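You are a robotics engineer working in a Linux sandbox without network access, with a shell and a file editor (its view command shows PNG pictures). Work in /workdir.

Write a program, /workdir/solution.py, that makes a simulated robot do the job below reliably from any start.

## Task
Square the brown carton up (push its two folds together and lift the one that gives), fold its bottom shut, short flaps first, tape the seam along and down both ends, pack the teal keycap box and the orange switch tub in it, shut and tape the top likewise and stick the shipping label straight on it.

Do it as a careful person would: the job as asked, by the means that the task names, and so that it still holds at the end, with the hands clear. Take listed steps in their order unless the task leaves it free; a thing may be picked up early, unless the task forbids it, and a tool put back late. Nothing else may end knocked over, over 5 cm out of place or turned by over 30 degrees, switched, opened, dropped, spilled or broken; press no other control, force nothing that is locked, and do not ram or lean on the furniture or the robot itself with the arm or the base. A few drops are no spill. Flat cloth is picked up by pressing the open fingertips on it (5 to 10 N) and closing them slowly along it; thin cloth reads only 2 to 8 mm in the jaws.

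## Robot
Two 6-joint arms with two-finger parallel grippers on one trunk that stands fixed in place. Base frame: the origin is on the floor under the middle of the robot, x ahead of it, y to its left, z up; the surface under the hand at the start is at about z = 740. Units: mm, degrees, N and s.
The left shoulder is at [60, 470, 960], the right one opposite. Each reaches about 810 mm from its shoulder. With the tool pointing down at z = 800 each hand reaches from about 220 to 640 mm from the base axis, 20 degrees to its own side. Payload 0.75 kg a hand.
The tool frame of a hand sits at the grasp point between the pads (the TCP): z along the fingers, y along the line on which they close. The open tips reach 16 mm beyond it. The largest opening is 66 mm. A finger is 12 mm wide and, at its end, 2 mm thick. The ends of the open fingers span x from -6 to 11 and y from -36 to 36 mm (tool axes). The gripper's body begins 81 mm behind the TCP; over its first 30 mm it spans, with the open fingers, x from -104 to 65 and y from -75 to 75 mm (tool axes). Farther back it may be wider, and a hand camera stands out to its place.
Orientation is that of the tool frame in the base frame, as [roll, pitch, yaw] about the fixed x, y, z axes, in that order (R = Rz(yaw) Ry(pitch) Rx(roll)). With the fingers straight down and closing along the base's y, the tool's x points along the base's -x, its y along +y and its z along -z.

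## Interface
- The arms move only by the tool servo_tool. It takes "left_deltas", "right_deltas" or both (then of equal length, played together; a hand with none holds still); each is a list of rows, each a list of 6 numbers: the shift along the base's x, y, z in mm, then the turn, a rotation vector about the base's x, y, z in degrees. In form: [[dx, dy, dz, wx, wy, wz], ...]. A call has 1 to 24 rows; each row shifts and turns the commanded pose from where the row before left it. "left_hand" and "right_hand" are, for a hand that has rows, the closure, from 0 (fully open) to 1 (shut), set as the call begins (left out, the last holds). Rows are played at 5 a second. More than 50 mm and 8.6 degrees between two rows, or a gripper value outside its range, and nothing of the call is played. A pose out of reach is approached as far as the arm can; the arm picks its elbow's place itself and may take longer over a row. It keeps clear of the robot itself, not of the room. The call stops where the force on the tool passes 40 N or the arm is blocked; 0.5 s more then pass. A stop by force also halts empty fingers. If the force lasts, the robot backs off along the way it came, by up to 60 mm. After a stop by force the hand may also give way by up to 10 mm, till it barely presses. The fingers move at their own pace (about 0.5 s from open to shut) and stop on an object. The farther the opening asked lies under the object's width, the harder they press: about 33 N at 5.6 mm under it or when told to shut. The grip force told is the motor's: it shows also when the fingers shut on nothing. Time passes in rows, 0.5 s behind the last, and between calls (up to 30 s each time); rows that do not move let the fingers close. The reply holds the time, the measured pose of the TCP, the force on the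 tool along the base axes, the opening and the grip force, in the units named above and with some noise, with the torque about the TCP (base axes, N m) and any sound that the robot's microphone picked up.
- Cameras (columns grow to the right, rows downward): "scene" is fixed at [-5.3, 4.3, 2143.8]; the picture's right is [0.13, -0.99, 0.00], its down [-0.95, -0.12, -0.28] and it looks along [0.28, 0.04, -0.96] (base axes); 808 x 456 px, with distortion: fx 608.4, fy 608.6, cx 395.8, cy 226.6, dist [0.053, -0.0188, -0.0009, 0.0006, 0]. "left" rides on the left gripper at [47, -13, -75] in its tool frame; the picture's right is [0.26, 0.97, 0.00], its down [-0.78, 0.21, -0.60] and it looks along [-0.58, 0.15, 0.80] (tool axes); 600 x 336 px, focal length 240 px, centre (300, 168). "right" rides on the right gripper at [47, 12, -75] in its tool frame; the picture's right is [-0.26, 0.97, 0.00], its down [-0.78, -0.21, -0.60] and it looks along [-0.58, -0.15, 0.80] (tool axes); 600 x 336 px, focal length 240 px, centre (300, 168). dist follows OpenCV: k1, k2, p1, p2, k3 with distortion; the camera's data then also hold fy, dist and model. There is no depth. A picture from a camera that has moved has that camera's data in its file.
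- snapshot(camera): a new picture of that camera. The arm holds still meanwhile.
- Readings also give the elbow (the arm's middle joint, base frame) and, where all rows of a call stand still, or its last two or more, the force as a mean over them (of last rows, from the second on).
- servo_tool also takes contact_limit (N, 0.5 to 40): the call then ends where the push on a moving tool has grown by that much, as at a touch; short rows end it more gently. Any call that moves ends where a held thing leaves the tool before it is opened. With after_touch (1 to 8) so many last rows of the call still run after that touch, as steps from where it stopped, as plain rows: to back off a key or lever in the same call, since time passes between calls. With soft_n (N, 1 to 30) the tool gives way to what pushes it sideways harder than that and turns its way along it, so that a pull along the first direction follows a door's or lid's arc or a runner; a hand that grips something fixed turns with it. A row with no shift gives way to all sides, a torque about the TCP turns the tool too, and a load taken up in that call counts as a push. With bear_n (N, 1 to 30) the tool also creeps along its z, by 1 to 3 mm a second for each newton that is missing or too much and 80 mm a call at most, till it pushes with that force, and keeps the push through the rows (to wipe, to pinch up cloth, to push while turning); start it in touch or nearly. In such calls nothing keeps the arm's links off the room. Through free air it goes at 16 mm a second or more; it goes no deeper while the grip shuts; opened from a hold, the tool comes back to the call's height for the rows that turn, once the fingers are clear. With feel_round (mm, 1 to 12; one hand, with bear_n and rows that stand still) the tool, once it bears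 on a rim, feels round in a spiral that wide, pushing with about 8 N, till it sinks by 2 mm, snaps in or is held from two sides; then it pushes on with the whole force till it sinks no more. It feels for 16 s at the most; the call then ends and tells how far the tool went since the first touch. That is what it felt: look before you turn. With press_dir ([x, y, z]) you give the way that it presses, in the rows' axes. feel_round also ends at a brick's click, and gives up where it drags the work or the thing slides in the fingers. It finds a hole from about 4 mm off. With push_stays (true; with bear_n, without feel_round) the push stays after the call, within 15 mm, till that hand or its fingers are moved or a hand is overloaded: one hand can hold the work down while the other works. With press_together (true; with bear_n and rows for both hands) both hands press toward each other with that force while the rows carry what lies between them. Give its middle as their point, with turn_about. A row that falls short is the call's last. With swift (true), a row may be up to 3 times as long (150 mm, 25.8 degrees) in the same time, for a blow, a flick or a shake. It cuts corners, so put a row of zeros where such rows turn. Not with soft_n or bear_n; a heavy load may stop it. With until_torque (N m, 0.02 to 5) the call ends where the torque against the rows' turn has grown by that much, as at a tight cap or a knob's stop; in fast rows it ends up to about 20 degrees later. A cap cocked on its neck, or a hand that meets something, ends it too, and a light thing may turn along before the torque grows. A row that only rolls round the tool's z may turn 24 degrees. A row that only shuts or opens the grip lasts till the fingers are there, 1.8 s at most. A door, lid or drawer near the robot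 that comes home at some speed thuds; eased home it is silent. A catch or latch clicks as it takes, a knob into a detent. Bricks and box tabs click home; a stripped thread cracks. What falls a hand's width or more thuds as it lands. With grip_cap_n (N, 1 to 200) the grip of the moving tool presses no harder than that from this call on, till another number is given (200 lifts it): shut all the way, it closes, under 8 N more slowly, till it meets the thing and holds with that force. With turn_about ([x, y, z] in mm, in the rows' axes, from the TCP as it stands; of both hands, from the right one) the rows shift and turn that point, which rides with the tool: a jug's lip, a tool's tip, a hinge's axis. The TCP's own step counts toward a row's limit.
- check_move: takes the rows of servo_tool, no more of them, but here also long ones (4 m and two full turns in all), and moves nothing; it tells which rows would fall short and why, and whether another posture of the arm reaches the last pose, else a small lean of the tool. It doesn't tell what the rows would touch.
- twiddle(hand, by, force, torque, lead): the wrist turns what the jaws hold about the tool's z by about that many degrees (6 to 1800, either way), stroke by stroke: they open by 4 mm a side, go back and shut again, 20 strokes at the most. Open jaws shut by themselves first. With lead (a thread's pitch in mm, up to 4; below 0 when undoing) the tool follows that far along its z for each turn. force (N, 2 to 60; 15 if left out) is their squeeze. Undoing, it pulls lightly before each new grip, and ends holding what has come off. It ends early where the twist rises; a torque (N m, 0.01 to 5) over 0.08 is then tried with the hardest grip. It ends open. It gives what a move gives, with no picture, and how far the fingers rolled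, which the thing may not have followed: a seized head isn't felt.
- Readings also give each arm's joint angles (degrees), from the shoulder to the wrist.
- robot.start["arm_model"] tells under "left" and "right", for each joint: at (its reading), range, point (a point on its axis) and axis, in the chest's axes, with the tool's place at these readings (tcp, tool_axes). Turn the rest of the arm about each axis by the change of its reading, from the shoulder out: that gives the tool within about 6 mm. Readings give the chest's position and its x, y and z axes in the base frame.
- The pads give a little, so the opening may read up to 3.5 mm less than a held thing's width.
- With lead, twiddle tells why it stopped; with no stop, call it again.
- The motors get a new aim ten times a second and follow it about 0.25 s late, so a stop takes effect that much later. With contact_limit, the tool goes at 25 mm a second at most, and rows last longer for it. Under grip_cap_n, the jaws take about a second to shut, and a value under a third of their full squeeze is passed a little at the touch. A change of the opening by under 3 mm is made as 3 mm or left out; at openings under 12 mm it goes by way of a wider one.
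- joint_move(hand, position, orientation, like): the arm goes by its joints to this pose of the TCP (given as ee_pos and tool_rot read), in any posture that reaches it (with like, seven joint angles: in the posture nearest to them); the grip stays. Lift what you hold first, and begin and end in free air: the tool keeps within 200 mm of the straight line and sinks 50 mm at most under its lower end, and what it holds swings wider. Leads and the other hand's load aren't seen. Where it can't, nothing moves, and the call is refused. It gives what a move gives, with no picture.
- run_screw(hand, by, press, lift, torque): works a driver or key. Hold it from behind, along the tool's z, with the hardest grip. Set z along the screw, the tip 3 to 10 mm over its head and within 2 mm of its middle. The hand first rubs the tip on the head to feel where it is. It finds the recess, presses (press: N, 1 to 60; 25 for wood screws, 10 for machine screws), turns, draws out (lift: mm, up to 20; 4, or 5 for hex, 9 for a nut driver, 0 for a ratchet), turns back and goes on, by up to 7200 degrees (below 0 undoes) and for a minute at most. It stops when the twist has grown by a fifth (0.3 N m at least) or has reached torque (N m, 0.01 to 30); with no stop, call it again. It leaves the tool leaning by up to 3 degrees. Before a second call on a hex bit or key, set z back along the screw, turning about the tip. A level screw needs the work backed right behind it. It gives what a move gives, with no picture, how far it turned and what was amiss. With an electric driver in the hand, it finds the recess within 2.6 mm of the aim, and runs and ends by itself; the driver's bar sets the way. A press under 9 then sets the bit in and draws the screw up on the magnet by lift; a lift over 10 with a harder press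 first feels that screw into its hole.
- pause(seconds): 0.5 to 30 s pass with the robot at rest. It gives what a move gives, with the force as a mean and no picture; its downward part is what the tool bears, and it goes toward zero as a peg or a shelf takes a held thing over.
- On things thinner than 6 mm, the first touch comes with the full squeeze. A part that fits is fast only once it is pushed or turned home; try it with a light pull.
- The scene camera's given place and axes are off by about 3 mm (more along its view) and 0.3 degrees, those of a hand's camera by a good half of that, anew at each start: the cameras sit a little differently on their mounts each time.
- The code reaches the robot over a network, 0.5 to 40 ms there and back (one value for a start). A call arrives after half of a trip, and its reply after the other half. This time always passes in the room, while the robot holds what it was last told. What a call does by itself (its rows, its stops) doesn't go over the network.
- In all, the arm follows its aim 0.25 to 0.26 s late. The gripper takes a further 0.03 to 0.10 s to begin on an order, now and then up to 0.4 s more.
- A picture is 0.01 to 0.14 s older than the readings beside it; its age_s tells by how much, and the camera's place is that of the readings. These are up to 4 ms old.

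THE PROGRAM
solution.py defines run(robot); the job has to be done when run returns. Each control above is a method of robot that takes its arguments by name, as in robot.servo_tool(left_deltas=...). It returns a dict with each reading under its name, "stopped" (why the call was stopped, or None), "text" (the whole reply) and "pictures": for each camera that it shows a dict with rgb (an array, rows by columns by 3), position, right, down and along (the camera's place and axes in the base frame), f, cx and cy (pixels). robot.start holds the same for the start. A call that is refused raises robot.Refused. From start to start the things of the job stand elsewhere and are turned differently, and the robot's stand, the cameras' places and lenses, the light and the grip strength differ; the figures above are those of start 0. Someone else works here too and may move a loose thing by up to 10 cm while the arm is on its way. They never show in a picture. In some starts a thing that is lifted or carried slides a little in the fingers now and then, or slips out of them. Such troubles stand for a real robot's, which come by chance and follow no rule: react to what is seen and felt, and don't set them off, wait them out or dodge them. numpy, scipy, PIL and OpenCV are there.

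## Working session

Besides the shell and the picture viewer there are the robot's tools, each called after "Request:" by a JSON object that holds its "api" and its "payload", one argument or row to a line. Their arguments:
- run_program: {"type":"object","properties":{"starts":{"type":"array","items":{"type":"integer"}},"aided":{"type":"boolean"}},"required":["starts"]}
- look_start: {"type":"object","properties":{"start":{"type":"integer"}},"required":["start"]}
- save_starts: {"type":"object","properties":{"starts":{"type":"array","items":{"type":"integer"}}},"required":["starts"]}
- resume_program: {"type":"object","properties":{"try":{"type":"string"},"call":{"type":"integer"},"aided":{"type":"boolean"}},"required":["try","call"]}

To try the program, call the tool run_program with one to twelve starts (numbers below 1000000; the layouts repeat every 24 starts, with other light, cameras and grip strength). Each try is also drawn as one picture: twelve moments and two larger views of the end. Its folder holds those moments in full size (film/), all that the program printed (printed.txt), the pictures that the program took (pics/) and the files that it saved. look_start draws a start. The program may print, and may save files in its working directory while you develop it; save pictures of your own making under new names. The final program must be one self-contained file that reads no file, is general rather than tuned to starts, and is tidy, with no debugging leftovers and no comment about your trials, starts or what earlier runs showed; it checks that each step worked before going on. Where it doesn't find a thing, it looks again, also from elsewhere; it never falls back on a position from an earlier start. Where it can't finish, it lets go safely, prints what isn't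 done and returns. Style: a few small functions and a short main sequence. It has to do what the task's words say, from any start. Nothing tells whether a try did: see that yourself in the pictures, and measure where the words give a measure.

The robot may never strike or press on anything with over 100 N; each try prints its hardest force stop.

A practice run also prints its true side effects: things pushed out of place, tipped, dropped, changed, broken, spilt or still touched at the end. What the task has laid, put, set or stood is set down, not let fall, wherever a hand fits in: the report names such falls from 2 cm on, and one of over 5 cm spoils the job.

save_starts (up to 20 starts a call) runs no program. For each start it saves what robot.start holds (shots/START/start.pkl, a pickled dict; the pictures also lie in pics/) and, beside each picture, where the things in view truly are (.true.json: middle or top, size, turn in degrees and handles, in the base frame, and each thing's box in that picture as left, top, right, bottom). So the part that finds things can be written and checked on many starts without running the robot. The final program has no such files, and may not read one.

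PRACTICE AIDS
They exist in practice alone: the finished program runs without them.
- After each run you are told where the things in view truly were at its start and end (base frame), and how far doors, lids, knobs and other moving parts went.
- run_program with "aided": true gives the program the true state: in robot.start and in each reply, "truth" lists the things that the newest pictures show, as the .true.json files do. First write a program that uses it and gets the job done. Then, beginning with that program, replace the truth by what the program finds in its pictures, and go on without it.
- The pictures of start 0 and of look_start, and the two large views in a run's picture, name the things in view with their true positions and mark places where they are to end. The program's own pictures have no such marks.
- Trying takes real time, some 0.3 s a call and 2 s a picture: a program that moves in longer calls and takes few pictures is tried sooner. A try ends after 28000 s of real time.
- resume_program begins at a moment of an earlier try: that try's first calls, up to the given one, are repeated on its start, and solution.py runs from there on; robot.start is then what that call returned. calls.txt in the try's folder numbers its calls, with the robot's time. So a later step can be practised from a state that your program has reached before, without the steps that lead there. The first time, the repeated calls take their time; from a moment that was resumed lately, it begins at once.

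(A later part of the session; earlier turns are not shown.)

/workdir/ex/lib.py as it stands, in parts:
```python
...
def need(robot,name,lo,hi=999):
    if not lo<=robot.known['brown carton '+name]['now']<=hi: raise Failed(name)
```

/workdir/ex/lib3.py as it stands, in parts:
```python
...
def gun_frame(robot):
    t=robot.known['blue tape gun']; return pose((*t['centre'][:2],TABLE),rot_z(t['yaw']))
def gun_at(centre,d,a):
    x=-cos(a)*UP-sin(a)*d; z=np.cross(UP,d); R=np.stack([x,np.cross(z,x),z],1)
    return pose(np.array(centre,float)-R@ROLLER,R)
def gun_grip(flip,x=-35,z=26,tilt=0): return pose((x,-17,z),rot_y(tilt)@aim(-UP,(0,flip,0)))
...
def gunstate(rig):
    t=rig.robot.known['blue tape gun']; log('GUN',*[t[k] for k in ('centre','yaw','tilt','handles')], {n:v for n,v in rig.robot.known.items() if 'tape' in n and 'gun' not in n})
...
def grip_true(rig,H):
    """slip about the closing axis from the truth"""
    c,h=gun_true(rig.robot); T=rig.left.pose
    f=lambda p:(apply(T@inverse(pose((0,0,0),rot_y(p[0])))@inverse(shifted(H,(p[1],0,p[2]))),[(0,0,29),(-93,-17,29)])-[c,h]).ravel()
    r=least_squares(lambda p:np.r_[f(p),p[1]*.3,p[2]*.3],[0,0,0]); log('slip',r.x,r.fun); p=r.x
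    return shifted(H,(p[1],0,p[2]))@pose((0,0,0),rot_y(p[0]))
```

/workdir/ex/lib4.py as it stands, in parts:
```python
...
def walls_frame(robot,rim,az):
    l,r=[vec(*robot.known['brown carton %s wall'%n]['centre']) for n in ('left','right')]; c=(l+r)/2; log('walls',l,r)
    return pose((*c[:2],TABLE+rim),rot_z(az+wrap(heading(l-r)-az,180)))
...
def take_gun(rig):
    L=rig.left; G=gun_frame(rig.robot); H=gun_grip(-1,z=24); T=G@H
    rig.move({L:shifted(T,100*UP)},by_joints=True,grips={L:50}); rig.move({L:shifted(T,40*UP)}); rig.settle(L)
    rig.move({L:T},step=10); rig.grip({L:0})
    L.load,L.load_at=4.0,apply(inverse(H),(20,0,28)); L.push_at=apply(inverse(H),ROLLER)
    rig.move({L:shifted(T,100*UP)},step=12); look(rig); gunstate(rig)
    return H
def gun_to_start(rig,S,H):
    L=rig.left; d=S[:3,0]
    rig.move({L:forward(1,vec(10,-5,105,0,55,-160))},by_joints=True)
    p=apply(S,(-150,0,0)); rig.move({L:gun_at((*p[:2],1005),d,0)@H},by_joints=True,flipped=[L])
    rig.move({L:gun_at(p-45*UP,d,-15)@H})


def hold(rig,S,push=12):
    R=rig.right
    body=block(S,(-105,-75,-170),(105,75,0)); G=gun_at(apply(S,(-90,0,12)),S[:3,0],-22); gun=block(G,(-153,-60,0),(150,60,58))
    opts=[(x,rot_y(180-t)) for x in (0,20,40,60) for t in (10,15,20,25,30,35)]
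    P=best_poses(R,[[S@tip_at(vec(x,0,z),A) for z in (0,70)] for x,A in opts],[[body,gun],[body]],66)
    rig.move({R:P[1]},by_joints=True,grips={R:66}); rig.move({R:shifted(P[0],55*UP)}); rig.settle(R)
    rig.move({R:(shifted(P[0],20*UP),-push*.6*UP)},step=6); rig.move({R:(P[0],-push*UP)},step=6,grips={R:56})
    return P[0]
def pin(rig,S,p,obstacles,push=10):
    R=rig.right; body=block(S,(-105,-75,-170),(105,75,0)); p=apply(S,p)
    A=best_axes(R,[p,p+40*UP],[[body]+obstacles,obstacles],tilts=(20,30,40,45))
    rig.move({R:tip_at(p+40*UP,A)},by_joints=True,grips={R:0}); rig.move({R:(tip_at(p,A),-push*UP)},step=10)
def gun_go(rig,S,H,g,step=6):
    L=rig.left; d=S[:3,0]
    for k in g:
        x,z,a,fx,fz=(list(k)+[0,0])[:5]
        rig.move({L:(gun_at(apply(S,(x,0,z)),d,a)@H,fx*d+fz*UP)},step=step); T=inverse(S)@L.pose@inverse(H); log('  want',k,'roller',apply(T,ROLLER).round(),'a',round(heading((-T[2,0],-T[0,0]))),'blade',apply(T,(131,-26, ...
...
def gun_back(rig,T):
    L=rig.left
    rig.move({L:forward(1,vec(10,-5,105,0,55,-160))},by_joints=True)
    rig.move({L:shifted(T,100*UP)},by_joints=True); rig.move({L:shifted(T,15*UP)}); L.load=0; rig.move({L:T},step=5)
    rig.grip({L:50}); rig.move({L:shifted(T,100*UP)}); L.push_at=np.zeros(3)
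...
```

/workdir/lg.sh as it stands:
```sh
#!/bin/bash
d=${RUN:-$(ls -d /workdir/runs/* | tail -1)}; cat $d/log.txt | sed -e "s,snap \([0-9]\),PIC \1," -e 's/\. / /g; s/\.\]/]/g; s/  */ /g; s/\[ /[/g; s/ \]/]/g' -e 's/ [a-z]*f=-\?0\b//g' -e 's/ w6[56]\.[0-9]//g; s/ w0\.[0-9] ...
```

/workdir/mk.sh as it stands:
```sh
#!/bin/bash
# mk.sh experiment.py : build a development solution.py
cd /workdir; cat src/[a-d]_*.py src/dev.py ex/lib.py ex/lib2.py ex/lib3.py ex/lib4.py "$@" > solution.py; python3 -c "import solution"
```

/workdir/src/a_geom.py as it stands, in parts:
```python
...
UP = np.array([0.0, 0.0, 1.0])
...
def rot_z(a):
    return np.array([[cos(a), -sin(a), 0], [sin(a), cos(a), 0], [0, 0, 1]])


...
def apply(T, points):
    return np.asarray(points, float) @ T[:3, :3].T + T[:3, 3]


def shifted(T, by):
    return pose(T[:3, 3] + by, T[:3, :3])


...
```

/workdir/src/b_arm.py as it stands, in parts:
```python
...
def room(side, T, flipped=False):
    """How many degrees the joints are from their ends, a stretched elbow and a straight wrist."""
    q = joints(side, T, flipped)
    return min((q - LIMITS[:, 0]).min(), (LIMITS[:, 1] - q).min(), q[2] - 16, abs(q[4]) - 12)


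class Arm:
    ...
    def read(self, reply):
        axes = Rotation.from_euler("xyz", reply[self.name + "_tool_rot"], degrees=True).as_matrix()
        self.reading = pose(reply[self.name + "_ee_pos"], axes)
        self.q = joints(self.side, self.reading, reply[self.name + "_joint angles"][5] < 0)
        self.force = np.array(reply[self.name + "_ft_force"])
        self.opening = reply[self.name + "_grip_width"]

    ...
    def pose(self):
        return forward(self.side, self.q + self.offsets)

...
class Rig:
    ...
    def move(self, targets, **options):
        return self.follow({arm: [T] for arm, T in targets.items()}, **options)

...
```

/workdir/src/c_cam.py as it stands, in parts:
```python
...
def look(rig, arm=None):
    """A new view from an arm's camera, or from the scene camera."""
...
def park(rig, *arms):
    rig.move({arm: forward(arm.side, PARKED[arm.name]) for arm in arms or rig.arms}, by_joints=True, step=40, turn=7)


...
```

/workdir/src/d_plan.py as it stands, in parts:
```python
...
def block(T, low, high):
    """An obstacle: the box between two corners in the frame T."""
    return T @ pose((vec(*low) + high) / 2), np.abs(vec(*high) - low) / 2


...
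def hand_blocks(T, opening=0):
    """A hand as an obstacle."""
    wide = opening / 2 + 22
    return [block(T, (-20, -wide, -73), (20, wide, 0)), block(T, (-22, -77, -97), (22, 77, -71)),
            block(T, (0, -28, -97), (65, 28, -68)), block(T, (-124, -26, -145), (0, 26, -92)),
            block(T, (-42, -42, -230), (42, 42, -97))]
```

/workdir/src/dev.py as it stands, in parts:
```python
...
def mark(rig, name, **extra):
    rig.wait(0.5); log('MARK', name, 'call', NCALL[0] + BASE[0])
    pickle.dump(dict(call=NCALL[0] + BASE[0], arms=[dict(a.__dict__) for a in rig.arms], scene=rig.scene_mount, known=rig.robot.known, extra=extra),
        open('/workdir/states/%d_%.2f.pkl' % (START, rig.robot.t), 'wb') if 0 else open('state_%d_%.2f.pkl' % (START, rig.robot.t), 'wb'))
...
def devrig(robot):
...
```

```bash
cd /workdir; cat ex/lib4.py; for f in 10 11 12 15 18 19; do echo "--- e$f"; cat ex/e$f.py; done
```

```text
LENGTH,WIDTH,HEIGHT,FLAP=210,150,91,74
def stand_frame(robot,rim,az=35):
    t=robot.known['brown carton inside']; return pose((*t['top'][:2],TABLE+rim),rot_z(az+wrap(t['yaw']-az,180)))
def hinge(S,way,half): return S@pose(axes=rot_z(way))@pose((half+2,0,0))
def flap_block(H,width,angle): return block(H@pose(axes=rot_y(-angle)),(-2,-width/2,0),(2,width/2,FLAP))
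def carton_blocks(S,short,long):
    out=[]
    for way,half,width,angle in ((0,105,146,short),(180,105,146,short),(90,75,210,long),(270,75,210,long)):
        H=hinge(S,way,half); out+=[block(H,(-2,-width/2,-170),(2,width/2,0)),flap_block(H,width,angle)]
    return out
def roll(rig,B,half,spin,turn,lift,E,squeeze=8):
    """B: frame between the hands, x from left to right"""
    way=[B]+[shifted(B,lift*UP)@pose(axes=rot_x(turn*k/6)) for k in range(7)]+[shifted(E,15*UP)]
    grip={}
    for a in rig.arms:
        opts=[hand(np.eye(4),(-a.side*half,0,0),(a.side,0,0),rot_x(spin+s)@UP) for s in (0,180)]
        grip[a]=inverse(B)@best_poses(a,[[C@H for C in way+[E]] for H in opts],[[]]*10,66)[0]
    at=lambda C,gap,f=0:{a:(C@shifted(grip[a],(-a.side*gap,0,0)),force(C,a.side*f,0,0)) for a in rig.arms}
    rig.move(at(shifted(B,110*UP),45),by_joints=True,grips={a:66 for a in rig.arms}); rig.move(at(B,45))
    rig.move(at(B,0),step=8); rig.move(at(B,0,squeeze))
    rig.follow({a:[at(C,0,squeeze)[a] for C in way[1:]] for a in rig.arms},step=15,turn=6); look(rig)
    rig.move(at(shifted(E,-2*UP),0,squeeze),step=5); rig.move(at(E,6),step=5); rig.move(at(E,50),step=12); rig.move(at(shifted(E,100*UP),55)); look(rig)
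def walls_frame(robot,rim,az):
    l,r=[vec(*robot.known['brown carton %s wall'%n]['centre']) for n in ('left','right')]; c=(l+r)/2; log('walls',l,r)
    return pose((*c[:2],TABLE+rim),rot_z(az+wrap(heading(l-r)-az,180)))
def swivel(rig,arm,S,G,way=90,depth=35):
    path=[stepped(S,difference(S,G)*k/4) for k in range(5)]
    opts=[hinge(np.eye(4),way,75)@pose((0,0,FLAP-depth),rot_x(t)@aim(-UP,(s,0,0))) for s in (1,-1) for t in (-20,0,20)]
    P=best_poses(arm,[[shifted(S@H,70*UP)]+[C@H for C in path] for H in opts],[[]]*6,50)
    rig.move({arm:P[0]},by_joints=True,grips={arm:50}); rig.move({arm:P[1]},step=15); rig.grip({arm:0})
    rig.follow({arm:P[2:]},step=12); rig.grip({arm:40}); rig.move({arm:shifted(P[-1],70*UP)})
def on_flap(H,angle,radius=52,along=0,off=4): return apply(H@pose(axes=rot_y(-angle)),(off,along,radius))
def flap_force(H,angle,f): return -f*(H[:3,:3]@rot_y(-angle))[:,0]

def fold(rig,S,long,until,begin=0,radius=50,other=0,push=4):
    H={a:hinge(S,(90 if long else 0)+90-90*a.side,75 if long else 105) for a in rig.arms}
    def spot(a,axes,angle,off=4,z=0):
        return tip_at(on_flap(H[a],angle,radius,0,off)+z*UP,rot(H[a][:3,1]*-.17*(angle-45))@axes)
    axes={}
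    for a in rig.arms:
        key=((begin+until)/2,begin,until); mid=block(H[a],(-400,-300,0),(-(73 if long else 103),300,400))
        axes[a]=best_poses(a,[[spot(a,x,k) for k in key]+[spot(a,x,begin,30,40),spot(a,x,60,25,40)] for x in leaning()],[carton_blocks(S,*((other,k) if long else (k,other)))+[mid] for k in key]+[[],[]])[0][:3,:3]
    at=lambda angle,off=4,z=0,f=0:{a:(spot(a,axes[a],angle,off,z),flap_force(H[a],angle,f)) for a in rig.arms}
    rig.move(at(begin,30,40),by_joints=True,grips={a:0 for a in rig.arms}); rig.move(at(begin,28))
    rig.follow({a:[at(k,4,0,push*min(1,k/30))[a] for k in np.linspace(begin,until,10)] for a in rig.arms},step=10,batch=5)
    if long: rig.move(at(until,4,0,push+4))
    look(rig)
    rig.move(at(80,25),step=10); rig.move(at(60,25,40)); look(rig)
def take_gun(rig):
    L=rig.left; G=gun_frame(rig.robot); H=gun_grip(-1,z=24); T=G@H
    rig.move({L:shifted(T,100*UP)},by_joints=True,grips={L:50}); rig.move({L:shifted(T,40*UP)}); rig.settle(L)
    rig.move({L:T},step=10); rig.grip({L:0})
    L.load,L.load_at=4.0,apply(inverse(H),(20,0,28)); L.push_at=apply(inverse(H),ROLLER)
    rig.move({L:shifted(T,100*UP)},step=12); look(rig); gunstate(rig)
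    return H
def gun_to_start(rig,S,H):
    L=rig.left; d=S[:3,0]
    rig.move({L:forward(1,vec(10,-5,105,0,55,-160))},by_joints=True)
    p=apply(S,(-150,0,0)); rig.move({L:gun_at((*p[:2],1005),d,0)@H},by_joints=True,flipped=[L])
    rig.move({L:gun_at(p-45*UP,d,-15)@H})


def hold(rig,S,push=12):
    R=rig.right
    body=block(S,(-105,-75,-170),(105,75,0)); G=gun_at(apply(S,(-90,0,12)),S[:3,0],-22); gun=block(G,(-153,-60,0),(150,60,58))
    opts=[(x,rot_y(180-t)) for x in (0,20,40,60) for t in (10,15,20,25,30,35)]
    P=best_poses(R,[[S@tip_at(vec(x,0,z),A) for z in (0,70)] for x,A in opts],[[body,gun],[body]],66)
    rig.move({R:P[1]},by_joints=True,grips={R:66}); rig.move({R:shifted(P[0],55*UP)}); rig.settle(R)
    rig.move({R:(shifted(P[0],20*UP),-push*.6*UP)},step=6); rig.move({R:(P[0],-push*UP)},step=6,grips={R:56})
    return P[0]
def pin(rig,S,p,obstacles,push=10):
    R=rig.right; body=block(S,(-105,-75,-170),(105,75,0)); p=apply(S,p)
    A=best_axes(R,[p,p+40*UP],[[body]+obstacles,obstacles],tilts=(20,30,40,45))
    rig.move({R:tip_at(p+40*UP,A)},by_joints=True,grips={R:0}); rig.move({R:(tip_at(p,A),-push*UP)},step=10)
def gun_go(rig,S,H,g,step=6):
    L=rig.left; d=S[:3,0]
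    for k in g:
        x,z,a,fx,fz=(list(k)+[0,0])[:5]
        rig.move({L:(gun_at(apply(S,(x,0,z)),d,a)@H,fx*d+fz*UP)},step=step); T=inverse(S)@L.pose@inverse(H); log('  want',k,'roller',apply(T,ROLLER).round(),'a',round(heading((-T[2,0],-T[0,0]))),'blade',apply(T,(131,-26,30)).round())
def spy(rig,arm,eye,at):
    z=unit(np.array(at,float)-eye); x=unit(np.cross(z,UP)); c=[]
    for r in range(0,360,15):
        right=rot(z*r)@x; T=camlook(arm,np.array(eye,float),eye+rot(right*-17)@z,right)
        c.append((min(room(arm.side,T),20,clearances(arm,66,T[None],FURNITURE)[0])+.02*T[2,3],T))
    return max(c,key=lambda k:k[0])[1]

def gun_back(rig,T):
    L=rig.left
    rig.move({L:forward(1,vec(10,-5,105,0,55,-160))},by_joints=True)
    rig.move({L:shifted(T,100*UP)},by_joints=True); rig.move({L:shifted(T,15*UP)}); L.load=0; rig.move({L:T},step=5)
    rig.grip({L:50}); rig.move({L:shifted(T,100*UP)}); L.push_at=np.zeros(3)
def turn_over(rig,S,E,squeeze=9,depth=62):
    """S: rim frame of the upside-down carton; E: where its bottom is to be"""
    B=S@pose((0,0,-depth)); end=E@pose((0,0,depth)); mid=pose(end[:3,3]*[1,1,0]+(TABLE+175)*UP,end[:3,:3]); body=block(S,(-105,-75,-170),(105,75,0))
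    def path(arm,way,spin,steep):
        at=lambda C,k,tilt,gap=0,f=0:(C@pose(axes=rot_y(way*k))@tip_at(vec(0,arm.side*(75+gap),0),rot_y(spin)@aim((0,-arm.side,0),(1,0,0))@rot_y(tilt)),-arm.side*f*C[:3,1])
        t=steep
        return ([at(shifted(B,120*UP),0,steep,40),at(B,0,steep,35),at(B,0,steep,8),at(B,0,steep),at(B,0,steep,0,squeeze),at(shifted(B,30*UP),0,steep,0,squeeze)]
            +[at(mid,k,t*cos(k),0,squeeze) for k in np.arange(0,181,22.5)]
            +[at(shifted(end,12*UP),180,-t,0,squeeze),at(shifted(end,-2*UP),180,-t,0,squeeze),at(end,180,-t,6),at(end,180,-t,40),at(shifted(end,130*UP),180,-t,50)])
    plan={}
    for a in rig.arms:
        opts=[path(a,-1,spin,steep) for spin in range(0,360,15) for steep in (-12,12)]
        C=[[T for T,_ in o] for o in opts]; P=best_poses(a,C,[[body] if i==3 else [] for i in range(len(C[0]))],66)
        plan[a]=[(T,f) for T,(_,f) in zip(P,opts[0])]
    part=lambda i,j:{a:plan[a][i:j] for a in rig.arms}
    rig.follow(part(0,1),by_joints=True,grips={a:66 for a in rig.arms}); rig.follow(part(1,3)); rig.follow(part(3,5),step=5); look(rig)
    rig.follow(part(5,16),step=15,turn=6,batch=12); look(rig); rig.follow(part(16,18),step=5); rig.follow(part(18,20),step=15); look(rig)
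def spread(rig,S,until=-85,radius=56,push=4):
    H={a:hinge(S,180-90*a.side,75) for a in rig.arms}
    spot=lambda a,A,angle,off=-4,z=0:tip_at(on_flap(H[a],angle,radius,0,off)+z*UP,A)
    axes={}
    for a in rig.arms:
        mid=block(H[a],(-400,-300,0),(-68,300,400))
        axes[a]=best_poses(a,[[spot(a,x,0,-18),spot(a,x,until),spot(a,x,0,-18,50)] for x in leaning((10,20,30))],[carton_blocks(S,0,k)[:4]+[mid] for k in (0,until)]+[[mid]])[0][:3,:3]
    at=lambda angle,off=-4,z=0,f=0:{a:(spot(a,axes[a],angle,off,z),flap_force(H[a],angle,-f)) for a in rig.arms}
    rig.move(at(0,-18,50),by_joints=True,grips={a:0 for a in rig.arms}); rig.move(at(0,-18))
    rig.follow({a:[at(k,-4,0,push*min(1,-k/30))[a] for k in np.linspace(0,until,8)] for a in rig.arms},step=10,batch=5); look(rig)
    rig.move(at(until/2,-20),step=10); rig.move(at(until/2,-20,60))

def open_blocks(S,short,long):
    out=[]
    for way,half,width,angle,z in ((0,105,146,short,92),(180,105,146,short,92),(90,75,214,long,96),(270,75,214,long,96)):
        H=hinge(S@pose((0,0,z)),way,half); out+=[block(H,(-2,-width/2,-z),(2,width/2,0)),flap_block(H,width,angle)]
    return out
def pack(rig,arm,picks,places,grasps,S,width):
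    B=open_blocks(S,0,-38); opts=[]
    for H in grasps:
        for A in picks:
            if room(arm.side,A@H)<12: continue
            for G in places: opts.append([G@H,shifted(G@H,50*UP),shifted(G@H,170*UP),A@H,shifted(A@H,170*UP)])
    P=best_poses(arm,opts,[B,B,[],[],[]],width+10)
    rig.move({arm:shifted(P[3],90*UP)},by_joints=True,grips={arm:66}); rig.move({arm:shifted(P[3],35*UP)}); rig.settle(arm)
    rig.move({arm:P[3]},step=10); rig.grip({arm:0}); rig.move({arm:P[4]}); rig.move({arm:P[2]},by_joints=True); rig.settle(arm); look(rig)
    rig.move({arm:shifted(P[0],25*UP)},step=15); rig.settle(arm); rig.move({arm:P[0]},step=6); look(rig); rig.grip({arm:width+9}); rig.move({arm:P[2]},step=15)
def pack_all(rig,S):
    R=rig.right; K=rig.robot.known
    t=K['teal keycap box']; top=lambda t,h,a:pose((*t['centre'][:2],TABLE+h),rot_z(a))
    pack(rig,R,[top(t,32,t['yaw']+a) for a in (0,180)],[S@pose((x,-22,10+32+3),rot_x(-8)@rot_z(a)) for x in (-20,0,20) for a in (0,180)],
        [tip_at(vec(g,0,-17),rot_y(180+k)) for g in (-20,0,20) for k in (-20,-10,0,10)],S,50)
    t=K['orange switch tub']
    pack(rig,R,[top(t,62,a) for a in range(0,360,30)],[S@pose((0,40,10+62),rot_z(a)) for a in (75,90,105,255,270,285)],[pose((0,0,-12),rot_y(180+k)) for k in (-20,-10,0,10)],S,54)

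def tuck(rig,S,long=0,r=48):
    L,R=rig.arms; H={L:hinge(S,0,105),R:hinge(S,180,105)}; ax={}
    spot=lambda a,A,k,off=0,z=0:tip_at(on_flap(H[a],k,r+max(0,60-k)/6,0,off+4+max(0,45-k)/4)+z*UP,A)
    for a in rig.arms:
        mid=block(H[a],(-400,-300,0),(-107,300,400))
        ax[a]=best_poses(a,[[spot(a,A,k) for k in (100,150,0)]+[spot(a,A,0,15,35)] for A in leaning((10,20,28))],[carton_blocks(S,k,long)[4:]+[mid] for k in (90,150)]+[[],[]])[0][:3,:3]
    at=lambda k,off=0,f=0,z=0:{a:(spot(a,ax[a],k,off,z),flap_force(H[a],k,f)) for a in rig.arms}
    rig.move(at(0,15,0,35),by_joints=True,grips={L:0,R:0}); rig.move(at(0,15))
    rig.follow({a:[at(k,f=4*min(1,k/30))[a] for k in np.linspace(0,150,11)] for a in rig.arms},step=10,batch=6); rig.wait(0.5); look(rig)
    rig.follow({a:[at(k,6)[a] for k in np.linspace(140,70,3)] for a in rig.arms},step=15); rig.move(at(70,6,0,80))

def pusher(rig,S,a,begin,until=95,radius=55,extra=[]):
    H=hinge(S,180-90*a.side,75)
    spot=lambda axes,angle,off=0,z=0:tip_at(on_flap(H,angle,radius+max(0,-angle)/8,0,off+4+max(0,-angle)/8)+z*UP,rot(H[:3,1]*-.2*(angle-45))@axes)
    key=(45,begin,until); mid=block(H,(-400,-300,0),(-77,300,400))
    A=best_poses(a,[[spot(x,k) for k in key]+[spot(x,begin,30),spot(x,60,25,40)] for x in leaning()],[carton_blocks(S,90,k)+[mid]+extra for k in key]+[extra,extra])[0][:3,:3]
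    return lambda angle,off=0,z=0,f=0:(spot(A,angle,off,z),flap_force(H,angle,f))
def fold_long(rig,S,begins,until=95,push=7):
    at={a:pusher(rig,S,a,begins[a]) for a in rig.arms}
    rig.move({a:at[a](begins[a],45,60) for a in at},by_joints=True,grips={a:0 for a in rig.arms}); rig.move({a:at[a](begins[a],25) for a in at})
    rig.follow({a:[at[a](begins[a]+k*(until-begins[a]),f=push*k) for k in np.linspace(0,1,8)] for a in at},step=10,batch=5)
    rig.move({a:at[a](until,f=push+4) for a in at}); look(rig)
    rig.move({a:at[a](80,25) for a in at},step=10); rig.move({a:at[a](60,25,40) for a in at})
def start_long(rig,S,spread=0,lean=42,names=('front top','back top')):
    L,R=rig.arms; HA=hinge(S,270,75); far=hinge(shifted(S,-4*UP),0,105)
    def grip(angle,spin,back=0,inward=0,skew=50): return HA@pose(axes=rot_y(-angle))@tip_at(vec(-inward,-56-back*sin(skew),10+back*cos(skew)),aim((0,sin(skew),-cos(skew)),(spin,0,0)))
    spin=max((1,-1),key=lambda s:-grip(0,s)[2,0]); log('pinch',[(joints(-1,grip(k,spin)).round(),clearances(R,4,grip(k,spin)[None],FURNITURE).round()) for k in (spread,0,lean)])
    P=grip(lean,spin)
    A=best_axes(L,[on_flap(far,95,50,8),on_flap(far,60,50,8,15)+50*UP],[carton_blocks(S,95,0)[4:6]+[flap_block(HA,214,lean)]+hand_blocks(P),[]],tilts=(10,20,28))
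    hold=lambda k,off=4,z=0:tip_at(on_flap(far,k,50,8,off)+z*UP,A)
    first=max(spread,-15)
    rig.move({L:hold(60,15,50),R:shifted(grip(first,spin,0,5),90*UP)},by_joints=True,grips={L:0,R:56}); rig.settle(R)
    rig.follow({L:[hold(60,15),hold(80),(hold(97),-1.5*UP)],R:[shifted(grip(first,spin,0,5),40*UP),shifted(grip(first,spin,0,5),15*UP),grip(first,spin)]},step=10); look(rig)
    rig.grip({R:0}); look(rig)
    if R.opening<1.5: raise Failed('no pinch')
    rig.follow({R:[grip(k,spin) for k in np.linspace(first,lean,5)]},step=10,turn=4,batch=3); look(rig)
    if max(rig.robot.known['brown carton %s flap'%n].get('now',0) for n in names)<30: raise Failed('no lean')
    at=pusher(rig,S,L,spread,extra=hand_blocks(P))
    rig.move({L:hold(90,4,100)}); rig.move({L:at(spread,45,70)},by_joints=True); rig.move({L:at(spread,25)})
    rig.follow({L:[at(spread+k*(95-spread),f=7*min(1,2*k)) for k in np.linspace(0,1,9)]},step=10,batch=5); look(rig)
    rig.move({L:at(80,25)},step=10); rig.move({L:at(60,25,40)})
    rig.move({R:grip(18,spin)},turn=4); rig.grip({R:24}); rig.move({R:grip(18,spin,110)}); look(rig)

def raise_long(rig,S,until=6):
    at={a:pusher(rig,S,a,-38,until) for a in rig.arms}
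    rig.move({a:at[a](-38,45,60) for a in at},by_joints=True,grips={a:0 for a in rig.arms}); rig.move({a:at[a](-38,25) for a in at})
    rig.follow({a:[at[a](-38+k*(until+38),f=4*k) for k in np.linspace(0,1,5)] for a in at},step=10)
    rig.move({a:at[a](0,30) for a in at}); rig.move({a:at[a](0,30,70) for a in at})
--- e10
def main(robot):
    rig=devrig(robot); L,R=rig.arms; look(rig)
    park(rig,R); swivel(rig,L,walls_frame(robot,168,35),pose((395,10,908),rot_z(28))); look(rig); need(robot,'left bottom flap',85); need(robot,'right bottom flap',85)
    fold(rig,walls_frame(robot,168,35),True,95,other=90,push=7,radius=55); park(rig); look(rig); mark(rig,'long')
    S=walls_frame(robot,170,35); H=take_gun(rig); gun_to_start(rig,S,H); look(rig); H=grip_true(rig,H); mark(rig,'gun',S=S,H=H)
    P=hold(rig,S); look(rig); mark(rig,'held',S=S,P=P,H=H); need(robot,'back bottom flap',80)
    S=walls_frame(robot,170,35); d=S[:3,0]
    G=lambda x,z,a=-15,fx=0,fz=0:(gun_at(apply(S,(x,0,z)),d,a)@H,fx*d+fz*UP)
    rig.move({L:G(-125,-45)},step=8); rig.move({L:G(-117,-45,-15,4)},step=4); look(rig); gunstate(rig)
    rig.follow({L:[G(-117,-20,-15,4),G(-117,0,-17,4),G(-113.5,8.5,-20,3,-3),G(-105,12,-22,0,-5),G(-85,12,-22,0,-8)]},step=6,batch=6); look(rig); gunstate(rig)
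    mark(rig,'on top',S=S,P=P,H=H)
--- e11
def main(robot):
    rig=devrig(robot); L,R=rig.arms; look(rig)
    P,H=X['P'],X['H']
    rig.move({R:(P,-20*UP)},step=6)
    S=walls_frame(robot,170,35); d=S[:3,0]
    G=lambda x,z,a=-15,fx=0,fz=0:(gun_at(apply(S,(x,0,z)),d,a)@H,fx*d+fz*UP)
    def go(*g,step=6):
        for k in g:
            rig.move({L:G(*k)},step=step); T=inverse(S)@L.pose@inverse(H); log('  want',k,'roller',apply(T,ROLLER).round(),'a',round(heading((-T[2,0],-T[0,0]))))
    go((-125,-45),(-115,-45,-15,4),(-115,-20,-15,4,4),(-115,0,-15,4,4),(-112,12,-20,3,3),(-103,16,-22,4,0),(-85,12,-22,4,-6)); look(rig); gunstate(rig)
    mark(rig,'on top',S=S,P=P,H=H)
    rig.move({R:shifted(P,60*UP)},step=12); rig.move({R:shifted(P,60*UP-170*S[:3,1])})
    rig.move({R:peekpose(R,apply(S,(40,-210,110)),apply(S,(0,0,0)))},by_joints=True); look(rig,R)
    go((-40,12,-15,4,-10),(20,12,0,4,-10),(80,12,0,4,-10),step=10); look(rig,R); look(rig); gunstate(rig)
    mark(rig,'far',S=S,P=P,H=H)
--- e12
def main(robot):
    rig=devrig(robot); L,R=rig.arms; look(rig)
    S,H=X['S'],X['H']
    gun_go(rig,S,H,[(119,-18,60,-3,0),(119,-62,58,-3,0)]+[(119,-62,a,-3,0) for a in (42,36,30)]+[(150,-62,35),(160,90,10)])
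    rig.move({R:shifted(R.pose,60*UP)}); park(rig,R)
    gun_back(rig,pose((480,489,740),rot_z(10))@gun_grip(-1,z=24)); look(rig); gunstate(rig)
    rig.move({L:spy(rig,L,apply(S,(210,90,70)),apply(S,(105,0,-30)))},by_joints=True); look(rig,L)
    park(rig); look(rig); mark(rig,'taped')
    turn_over(rig,walls_frame(robot,170,30),pose((395,10,TABLE),rot_z(27))); park(rig); look(rig); mark(rig,'turned')
--- e15
def main(robot):
    rig=devrig(robot); L,R=rig.arms; look(rig)
    def at(S,tilt,gap=0,f=0,z=0,spin=0,depth=40):
        return {a:(S@tip_at(vec(0,a.side*(77+gap),z-depth),rot_y(spin+(180 if a is L else 0))@aim((0,-a.side,0),(1,0,0))@rot_y(-tilt)),-a.side*f*S[:3,1]) for a in rig.arms}
    for tilt,spin in ((15,30),(0,30),(8,30),(0,0),(30,30)):
        look(rig); S=walls_frame(robot,170,0); log('TILT',tilt,spin)
        rig.move(at(S,tilt,15,spin=spin)); rig.move(at(S,tilt,0,10,spin=spin),step=8); rig.move(at(S,tilt,0,10,20,spin=spin),step=8); rig.wait(2)
        rig.move(at(S,tilt,0,10,0,spin=spin),step=8); rig.move(at(S,tilt,15,spin=spin))
--- e18
def main(robot):
    rig=devrig(robot); L,R=rig.arms; look(rig)
    S=walls_frame(robot,92,27); r=48; long=-38
    H={L:hinge(S,0,105),R:hinge(S,180,105)}; ax={}
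    spot=lambda a,A,k,off=0,z=0:tip_at(on_flap(H[a],k,r+max(0,60-k)/6,0,off+4+max(0,45-k)/4)+z*UP,A)
    for a in rig.arms:
        mid=block(H[a],(-400,-300,0),(-107,300,400))
        ax[a]=best_poses(a,[[spot(a,A,k) for k in (100,150)]+[spot(a,A,60,15,35)] for A in leaning((10,20,28))],[carton_blocks(S,k,long)[4:]+[mid] for k in (90,150)]+[[]])[0][:3,:3]
    at=lambda k,off=0,f=0,z=0:{a:(spot(a,ax[a],k,off,z),flap_force(H[a],k,f)) for a in rig.arms}
    rig.move(at(60,15,0,35),by_joints=True,grips={L:0,R:0}); rig.move(at(60,15))
    for top,f,wait in ((125,4,6),(145,4,.5),(145,9,.5),(150,14,3)):
        rig.follow({a:[at(k,f=4)[a] for k in np.linspace(70,top,5)] for a in rig.arms},step=10); rig.move(at(top,f=f)); rig.wait(wait)
        rig.follow({a:[at(k,6)[a] for k in np.linspace(top,55,3)] for a in rig.arms},step=15); rig.wait(1)
    rig.move(at(70,6,0,80)); park(rig); look(rig); mark(rig,'over')
--- e19
def main(robot):
    rig=devrig(robot); L,R=rig.arms; look(rig)
    raise_long(rig,walls_frame(robot,94,27)); park(rig); look(rig); mark(rig,'raised')
    start_long(rig,walls_frame(robot,94,27),-4); park(rig); look(rig); mark(rig,'started')
    fold_long(rig,walls_frame(robot,94,27),{L:48,R:18}); park(rig); look(rig); mark(rig,'long')
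```

View /workdir/start0/pics/000_scene.png

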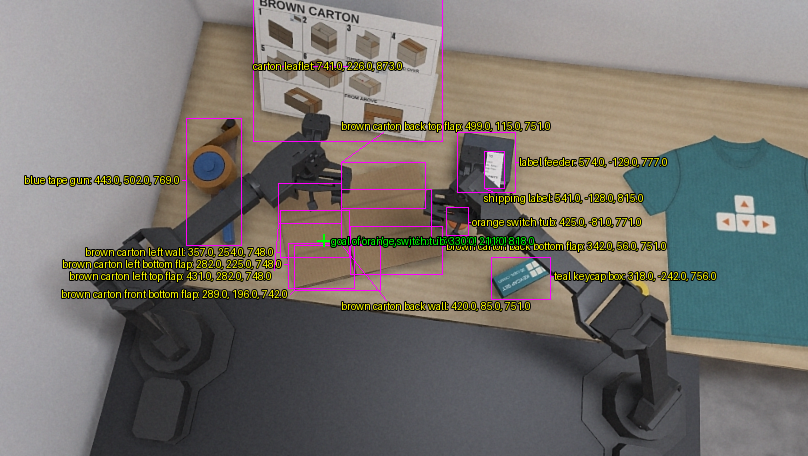

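```bash
cd /workdir; cat > ex/e20.py <<'E'
def main(robot):
    rig=devrig(robot); L,R=rig.arms; look(rig)
    S=walls_frame(robot,98,27); G0=gun_frame(robot); H=take_gun(rig); H0=H; gun_to_start(rig,S,H); look(rig); H=grip_true(rig,H); mark(rig,'gun',S=S,H=H,G0=G0)
    P=hold(rig,S,20); look(rig); mark(rig,'held',S=S,P=P,H=H,G0=G0); need(robot,'left top flap',80); need(robot,'right top flap',80)
    S=walls_frame(robot,98,27)
    gun_go(rig,S,H,[(-125,-42,-15),(-115,-42,-15,4),(-115,-20,-15,4,4),(-115,0,-15,4,4),(-112,12,-20,3,3),(-103,16,-22,4,0),(-85,12,-22,4,-6)]); look(rig); gunstate(rig)
    mark(rig,'on top',S=S,P=P,H=H,G0=G0)
    rig.move({R:shifted(P,60*UP)},step=12); rig.move({R:shifted(P,60*UP-170*S[:3,1])})
    gun_go(rig,S,H,[(-40,12,-15,1,-10),(20,12,0,1,-10),(80,12,0,1,-10)],step=10); look(rig)
    G=gun_at(apply(S,(80,0,12)),S[:3,0],0); pin(rig,S,(-50,-45,0),[block(G,(-153,-60,0),(150,60,58))]+hand_blocks(G@H)); look(rig)
    mark(rig,'far',S=S,P=P,H=H,G0=G0)
    gun_go(rig,S,H,[(100,12,15,1,-8),(118,13,35,1,-3),(130,0,55),(130,-42,60),(120,-42,60,-3),(119,-50,58,-3)]+[(119,-50,a,-3,0) for a in (42,36,30)]+[(150,-50,35),(160,90,10)]); look(rig)
    rig.move({R:shifted(R.pose,60*UP)}); park(rig,R)
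    gun_back(rig,G0@H0); look(rig); gunstate(rig); park(rig); look(rig); mark(rig,'top taped')
E
./mk.sh ex/e20.py
```

```text
(no output)
```

Request:
{"api": "resume_program", "payload": {
  "try": "056_start9",
  "call": 454,
  "aided": true
}}

```text
start 9: the program ran to its end; ended at 764 s after 1 calls; force stops 0; side effects: none; picture: runs/057_start9/film.png
truly, at the start (base frame, mm): teal keycap box middle [364.0, -174.0, 756.0], turned 49.0 degrees; brown carton inside top [472.0, 248.0, 818.0], turned -95.0 degrees; orange switch tub middle [513.0, -202.0, 771.0], turned -179.0 degrees; shipping label middle [604.0, -105.0, 815.0], turned -90.0 degrees; brown carton right bottom flap middle [417.0, 72.0, 744.0], turned to -0.0 degrees (shut 90.0, open 0.0); brown carton back bottom flap middle [415.0, 103.0, 751.0], turned to 0.0 degrees (shut 90.0, open 0.0); brown carton front bottom flap middle [428.0, 252.0, 742.0], turned to 0.0 degrees (shut 90.0, open 0.0); brown carton left bottom flap middle [434.0, 282.0, 748.0], turned to 0.0 degrees (shut 90.0, open 0.0); brown carton back wall middle [499.0, 96.0, 751.0], turned to 178.0 degrees (shut 90.0, open 0.0); label feeder middle [637.0, -105.0, 777.0], turned -90.0 degrees; brown carton left wall middle [514.0, 275.0, 748.0], turned to 2.0 degrees (shut 90.0, open 0.0); brown carton back top flap middle [583.0, 89.0, 751.0], turned to 0.0 degrees (shut 90.0, open 0.0); brown carton front top flap middle [595.0, 238.0, 742.0], turned to 0.0 degrees (shut 90.0, open 0.0); brown carton left top flap middle [593.0, 269.0, 748.0], turned to 0.0 degrees (shut 90.0, open 0.0)
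truly, at the end (base frame, mm): brown carton middle [365.0, 84.0, 787.0], turned 22.0 degrees; orange switch tub middle [379.0, 56.0, 774.0], turned -53.0 degrees; shipping label middle [604.0, -105.0, 815.0], turned -90.0 degrees; sticker roll middle [416.0, -500.0, 752.0], turned 90.0 degrees; blue tape gun middle [480.0, 499.0, 769.0], turned 6.0 degrees; brown carton front top flap middle [375.0, 59.0, 859.0], turned to 48.3 degrees (shut 90.0, open 0.0); teal t-shirt middle [600.0, -755.0, 742.0], its own corners (two of the hem, then the upper outer ends) [[331.0, -586.0, 742.0], [350.0, -950.0, 743.0], [741.0, -1022.0, 743.0], [712.0, -474.0, 743.0]], the middle of its top edge [824.0, -743.0, 742.0], 100% lying open
truly, parts that move: brown carton right bottom flap turns from 90 (shut) to 0 (open) degrees: -0 at the start, -0 to 89.7 on the way, 89.6 at the end; brown carton back bottom flap turns from 90 (shut) to 0 (open) degrees: 0 at the start, 0 to 0 on the way, 0 at the end; brown carton front bottom flap turns from 90 (shut) to 0 (open) degrees: 0 at the start, 0 to 0 on the way, 0 at the end; brown carton left bottom flap turns from 90 (shut) to 0 (open) degrees: 0 at the start, 0 to 0 on the way, 0 at the end; brown carton back wall turns from 90 (shut) to 0 (open) degrees: 178 at the start, 91.7 to 178 on the way, 91.7 at the end; brown carton left wall turns from 90 (shut) to 0 (open) degrees: 2 at the start, 2 to 88.3 on the way, 88.3 at the end; brown carton back top flap turns from 90 (shut) to 0 (open) degrees: 0 at the start, -37.5 to 90.3 on the way, 46.1 at the end; brown carton front top flap turns from 90 (shut) to 0 (open) degrees: 0 at the start, -38.7 to 90.3 on the way, 48.3 at the end
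```

```bash
cd /workdir; W=170 ./lg.sh | tail -20; cat runs/057_start9/printed.txt | tail; tail -3 runs/056_start9/calls.txt; ls runs/056_start9 | head -20
```

```text
#1 PIC 0 scene C[365 84 787] y22 t88 ftf=48 
walls [296 -27 790] [494 53 790]
[-1.2 15.8 108.4 -0 55.8 -175.2]
FAILED the left arm does not reach [447 478 864]
452 763.1 s servo_tool
453 763.2 s snapshot
454 764.2 s pause
calls.txt
dump.pkl
film
film.png
log.txt
pics
printed.txt
solution.py
state_9_688.00.pkl
state_9_736.20.pkl
state_9_764.20.pkl
```

```bash
cd /workdir; python3 - <<'E'
s=open('ex/lib4.py').read()
s=s.replace("L=rig.left; G=gun_frame(rig.robot); H=gun_grip(-1,z=24); T=G@H\n","L=rig.left; G=gun_frame(rig.robot); H=gun_grip(-1,z=24); T=G@H\n    T=next(U for U in (pose(T[:3,3],rot_z(k)@T[:3,:3]) for k in (0,2,-2,4,-4,6,-6,8,-8,10,-10)) if room(1,U)>4); X['gunT']=T\n")
open('ex/lib4.py','w').write(s)
s=open('ex/e20.py').read().replace("G0=gun_frame(robot); H=take_gun(rig); H0=H;","H=take_gun(rig); G0=X['gunT'];").replace("G0@H0","G0")
open('ex/e20.py','w').write(s)
E
./mk.sh ex/e20.py
```

```text
(no output)
```

Request:
{"api": "resume_program", "payload": {
  "try": "056_start9",
  "call": 454,
  "aided": true
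}}

```text
start 9: the program ran to its end; ended at 890 s after 71 calls; force stops 0; side effects: none; picture: runs/058_start9/film.png
truly, at the start (base frame, mm): teal keycap box middle [364.0, -174.0, 756.0], turned 49.0 degrees; brown carton inside top [472.0, 248.0, 818.0], turned -95.0 degrees; orange switch tub middle [513.0, -202.0, 771.0], turned -179.0 degrees; shipping label middle [604.0, -105.0, 815.0], turned -90.0 degrees; brown carton right bottom flap middle [417.0, 72.0, 744.0], turned to -0.0 degrees (shut 90.0, open 0.0); brown carton back bottom flap middle [415.0, 103.0, 751.0], turned to 0.0 degrees (shut 90.0, open 0.0); brown carton front bottom flap middle [428.0, 252.0, 742.0], turned to 0.0 degrees (shut 90.0, open 0.0); brown carton left bottom flap middle [434.0, 282.0, 748.0], turned to 0.0 degrees (shut 90.0, open 0.0); brown carton back wall middle [499.0, 96.0, 751.0], turned to 178.0 degrees (shut 90.0, open 0.0); label feeder middle [637.0, -105.0, 777.0], turned -90.0 degrees; brown carton left wall middle [514.0, 275.0, 748.0], turned to 2.0 degrees (shut 90.0, open 0.0); brown carton back top flap middle [583.0, 89.0, 751.0], turned to 0.0 degrees (shut 90.0, open 0.0); brown carton front top flap middle [595.0, 238.0, 742.0], turned to 0.0 degrees (shut 90.0, open 0.0); brown carton left top flap middle [593.0, 269.0, 748.0], turned to 0.0 degrees (shut 90.0, open 0.0)
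truly, at the end (base frame, mm): brown carton middle [365.0, 86.0, 787.0], turned 21.0 degrees; shipping label middle [604.0, -105.0, 815.0], turned -90.0 degrees; sticker roll middle [416.0, -500.0, 752.0], turned 90.0 degrees; blue tape gun middle [479.0, 507.0, 769.0], turned 12.0 degrees; teal t-shirt middle [600.0, -755.0, 742.0], its own corners (two of the hem, then the upper outer ends) [[331.0, -586.0, 742.0], [350.0, -950.0, 743.0], [741.0, -1022.0, 743.0], [712.0, -474.0, 743.0]], the middle of its top edge [824.0, -743.0, 742.0], 100% lying open
truly, parts that move: brown carton right bottom flap turns from 90 (shut) to 0 (open) degrees: -0 at the start, -0 to 89.6 on the way, 89.6 at the end; brown carton back bottom flap turns from 90 (shut) to 0 (open) degrees: 0 at the start, 0 to 0 on the way, 0 at the end; brown carton front bottom flap turns from 90 (shut) to 0 (open) degrees: 0 at the start, 0 to 0 on the way, 0 at the end; brown carton left bottom flap turns from 90 (shut) to 0 (open) degrees: 0 at the start, 0 to 0 on the way, 0 at the end; brown carton back wall turns from 90 (shut) to 0 (open) degrees: 178 at the start, 91.7 to 178 on the way, 91.7 at the end; brown carton left wall turns from 90 (shut) to 0 (open) degrees: 2 at the start, 2 to 88.3 on the way, 88.3 at the end; brown carton back top flap turns from 90 (shut) to 0 (open) degrees: 0 at the start, 0 to 90.3 on the way, 90 at the end; brown carton front top flap turns from 90 (shut) to 0 (open) degrees: 0 at the start, 0 to 89.7 on the way, 89.6 at the end
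```

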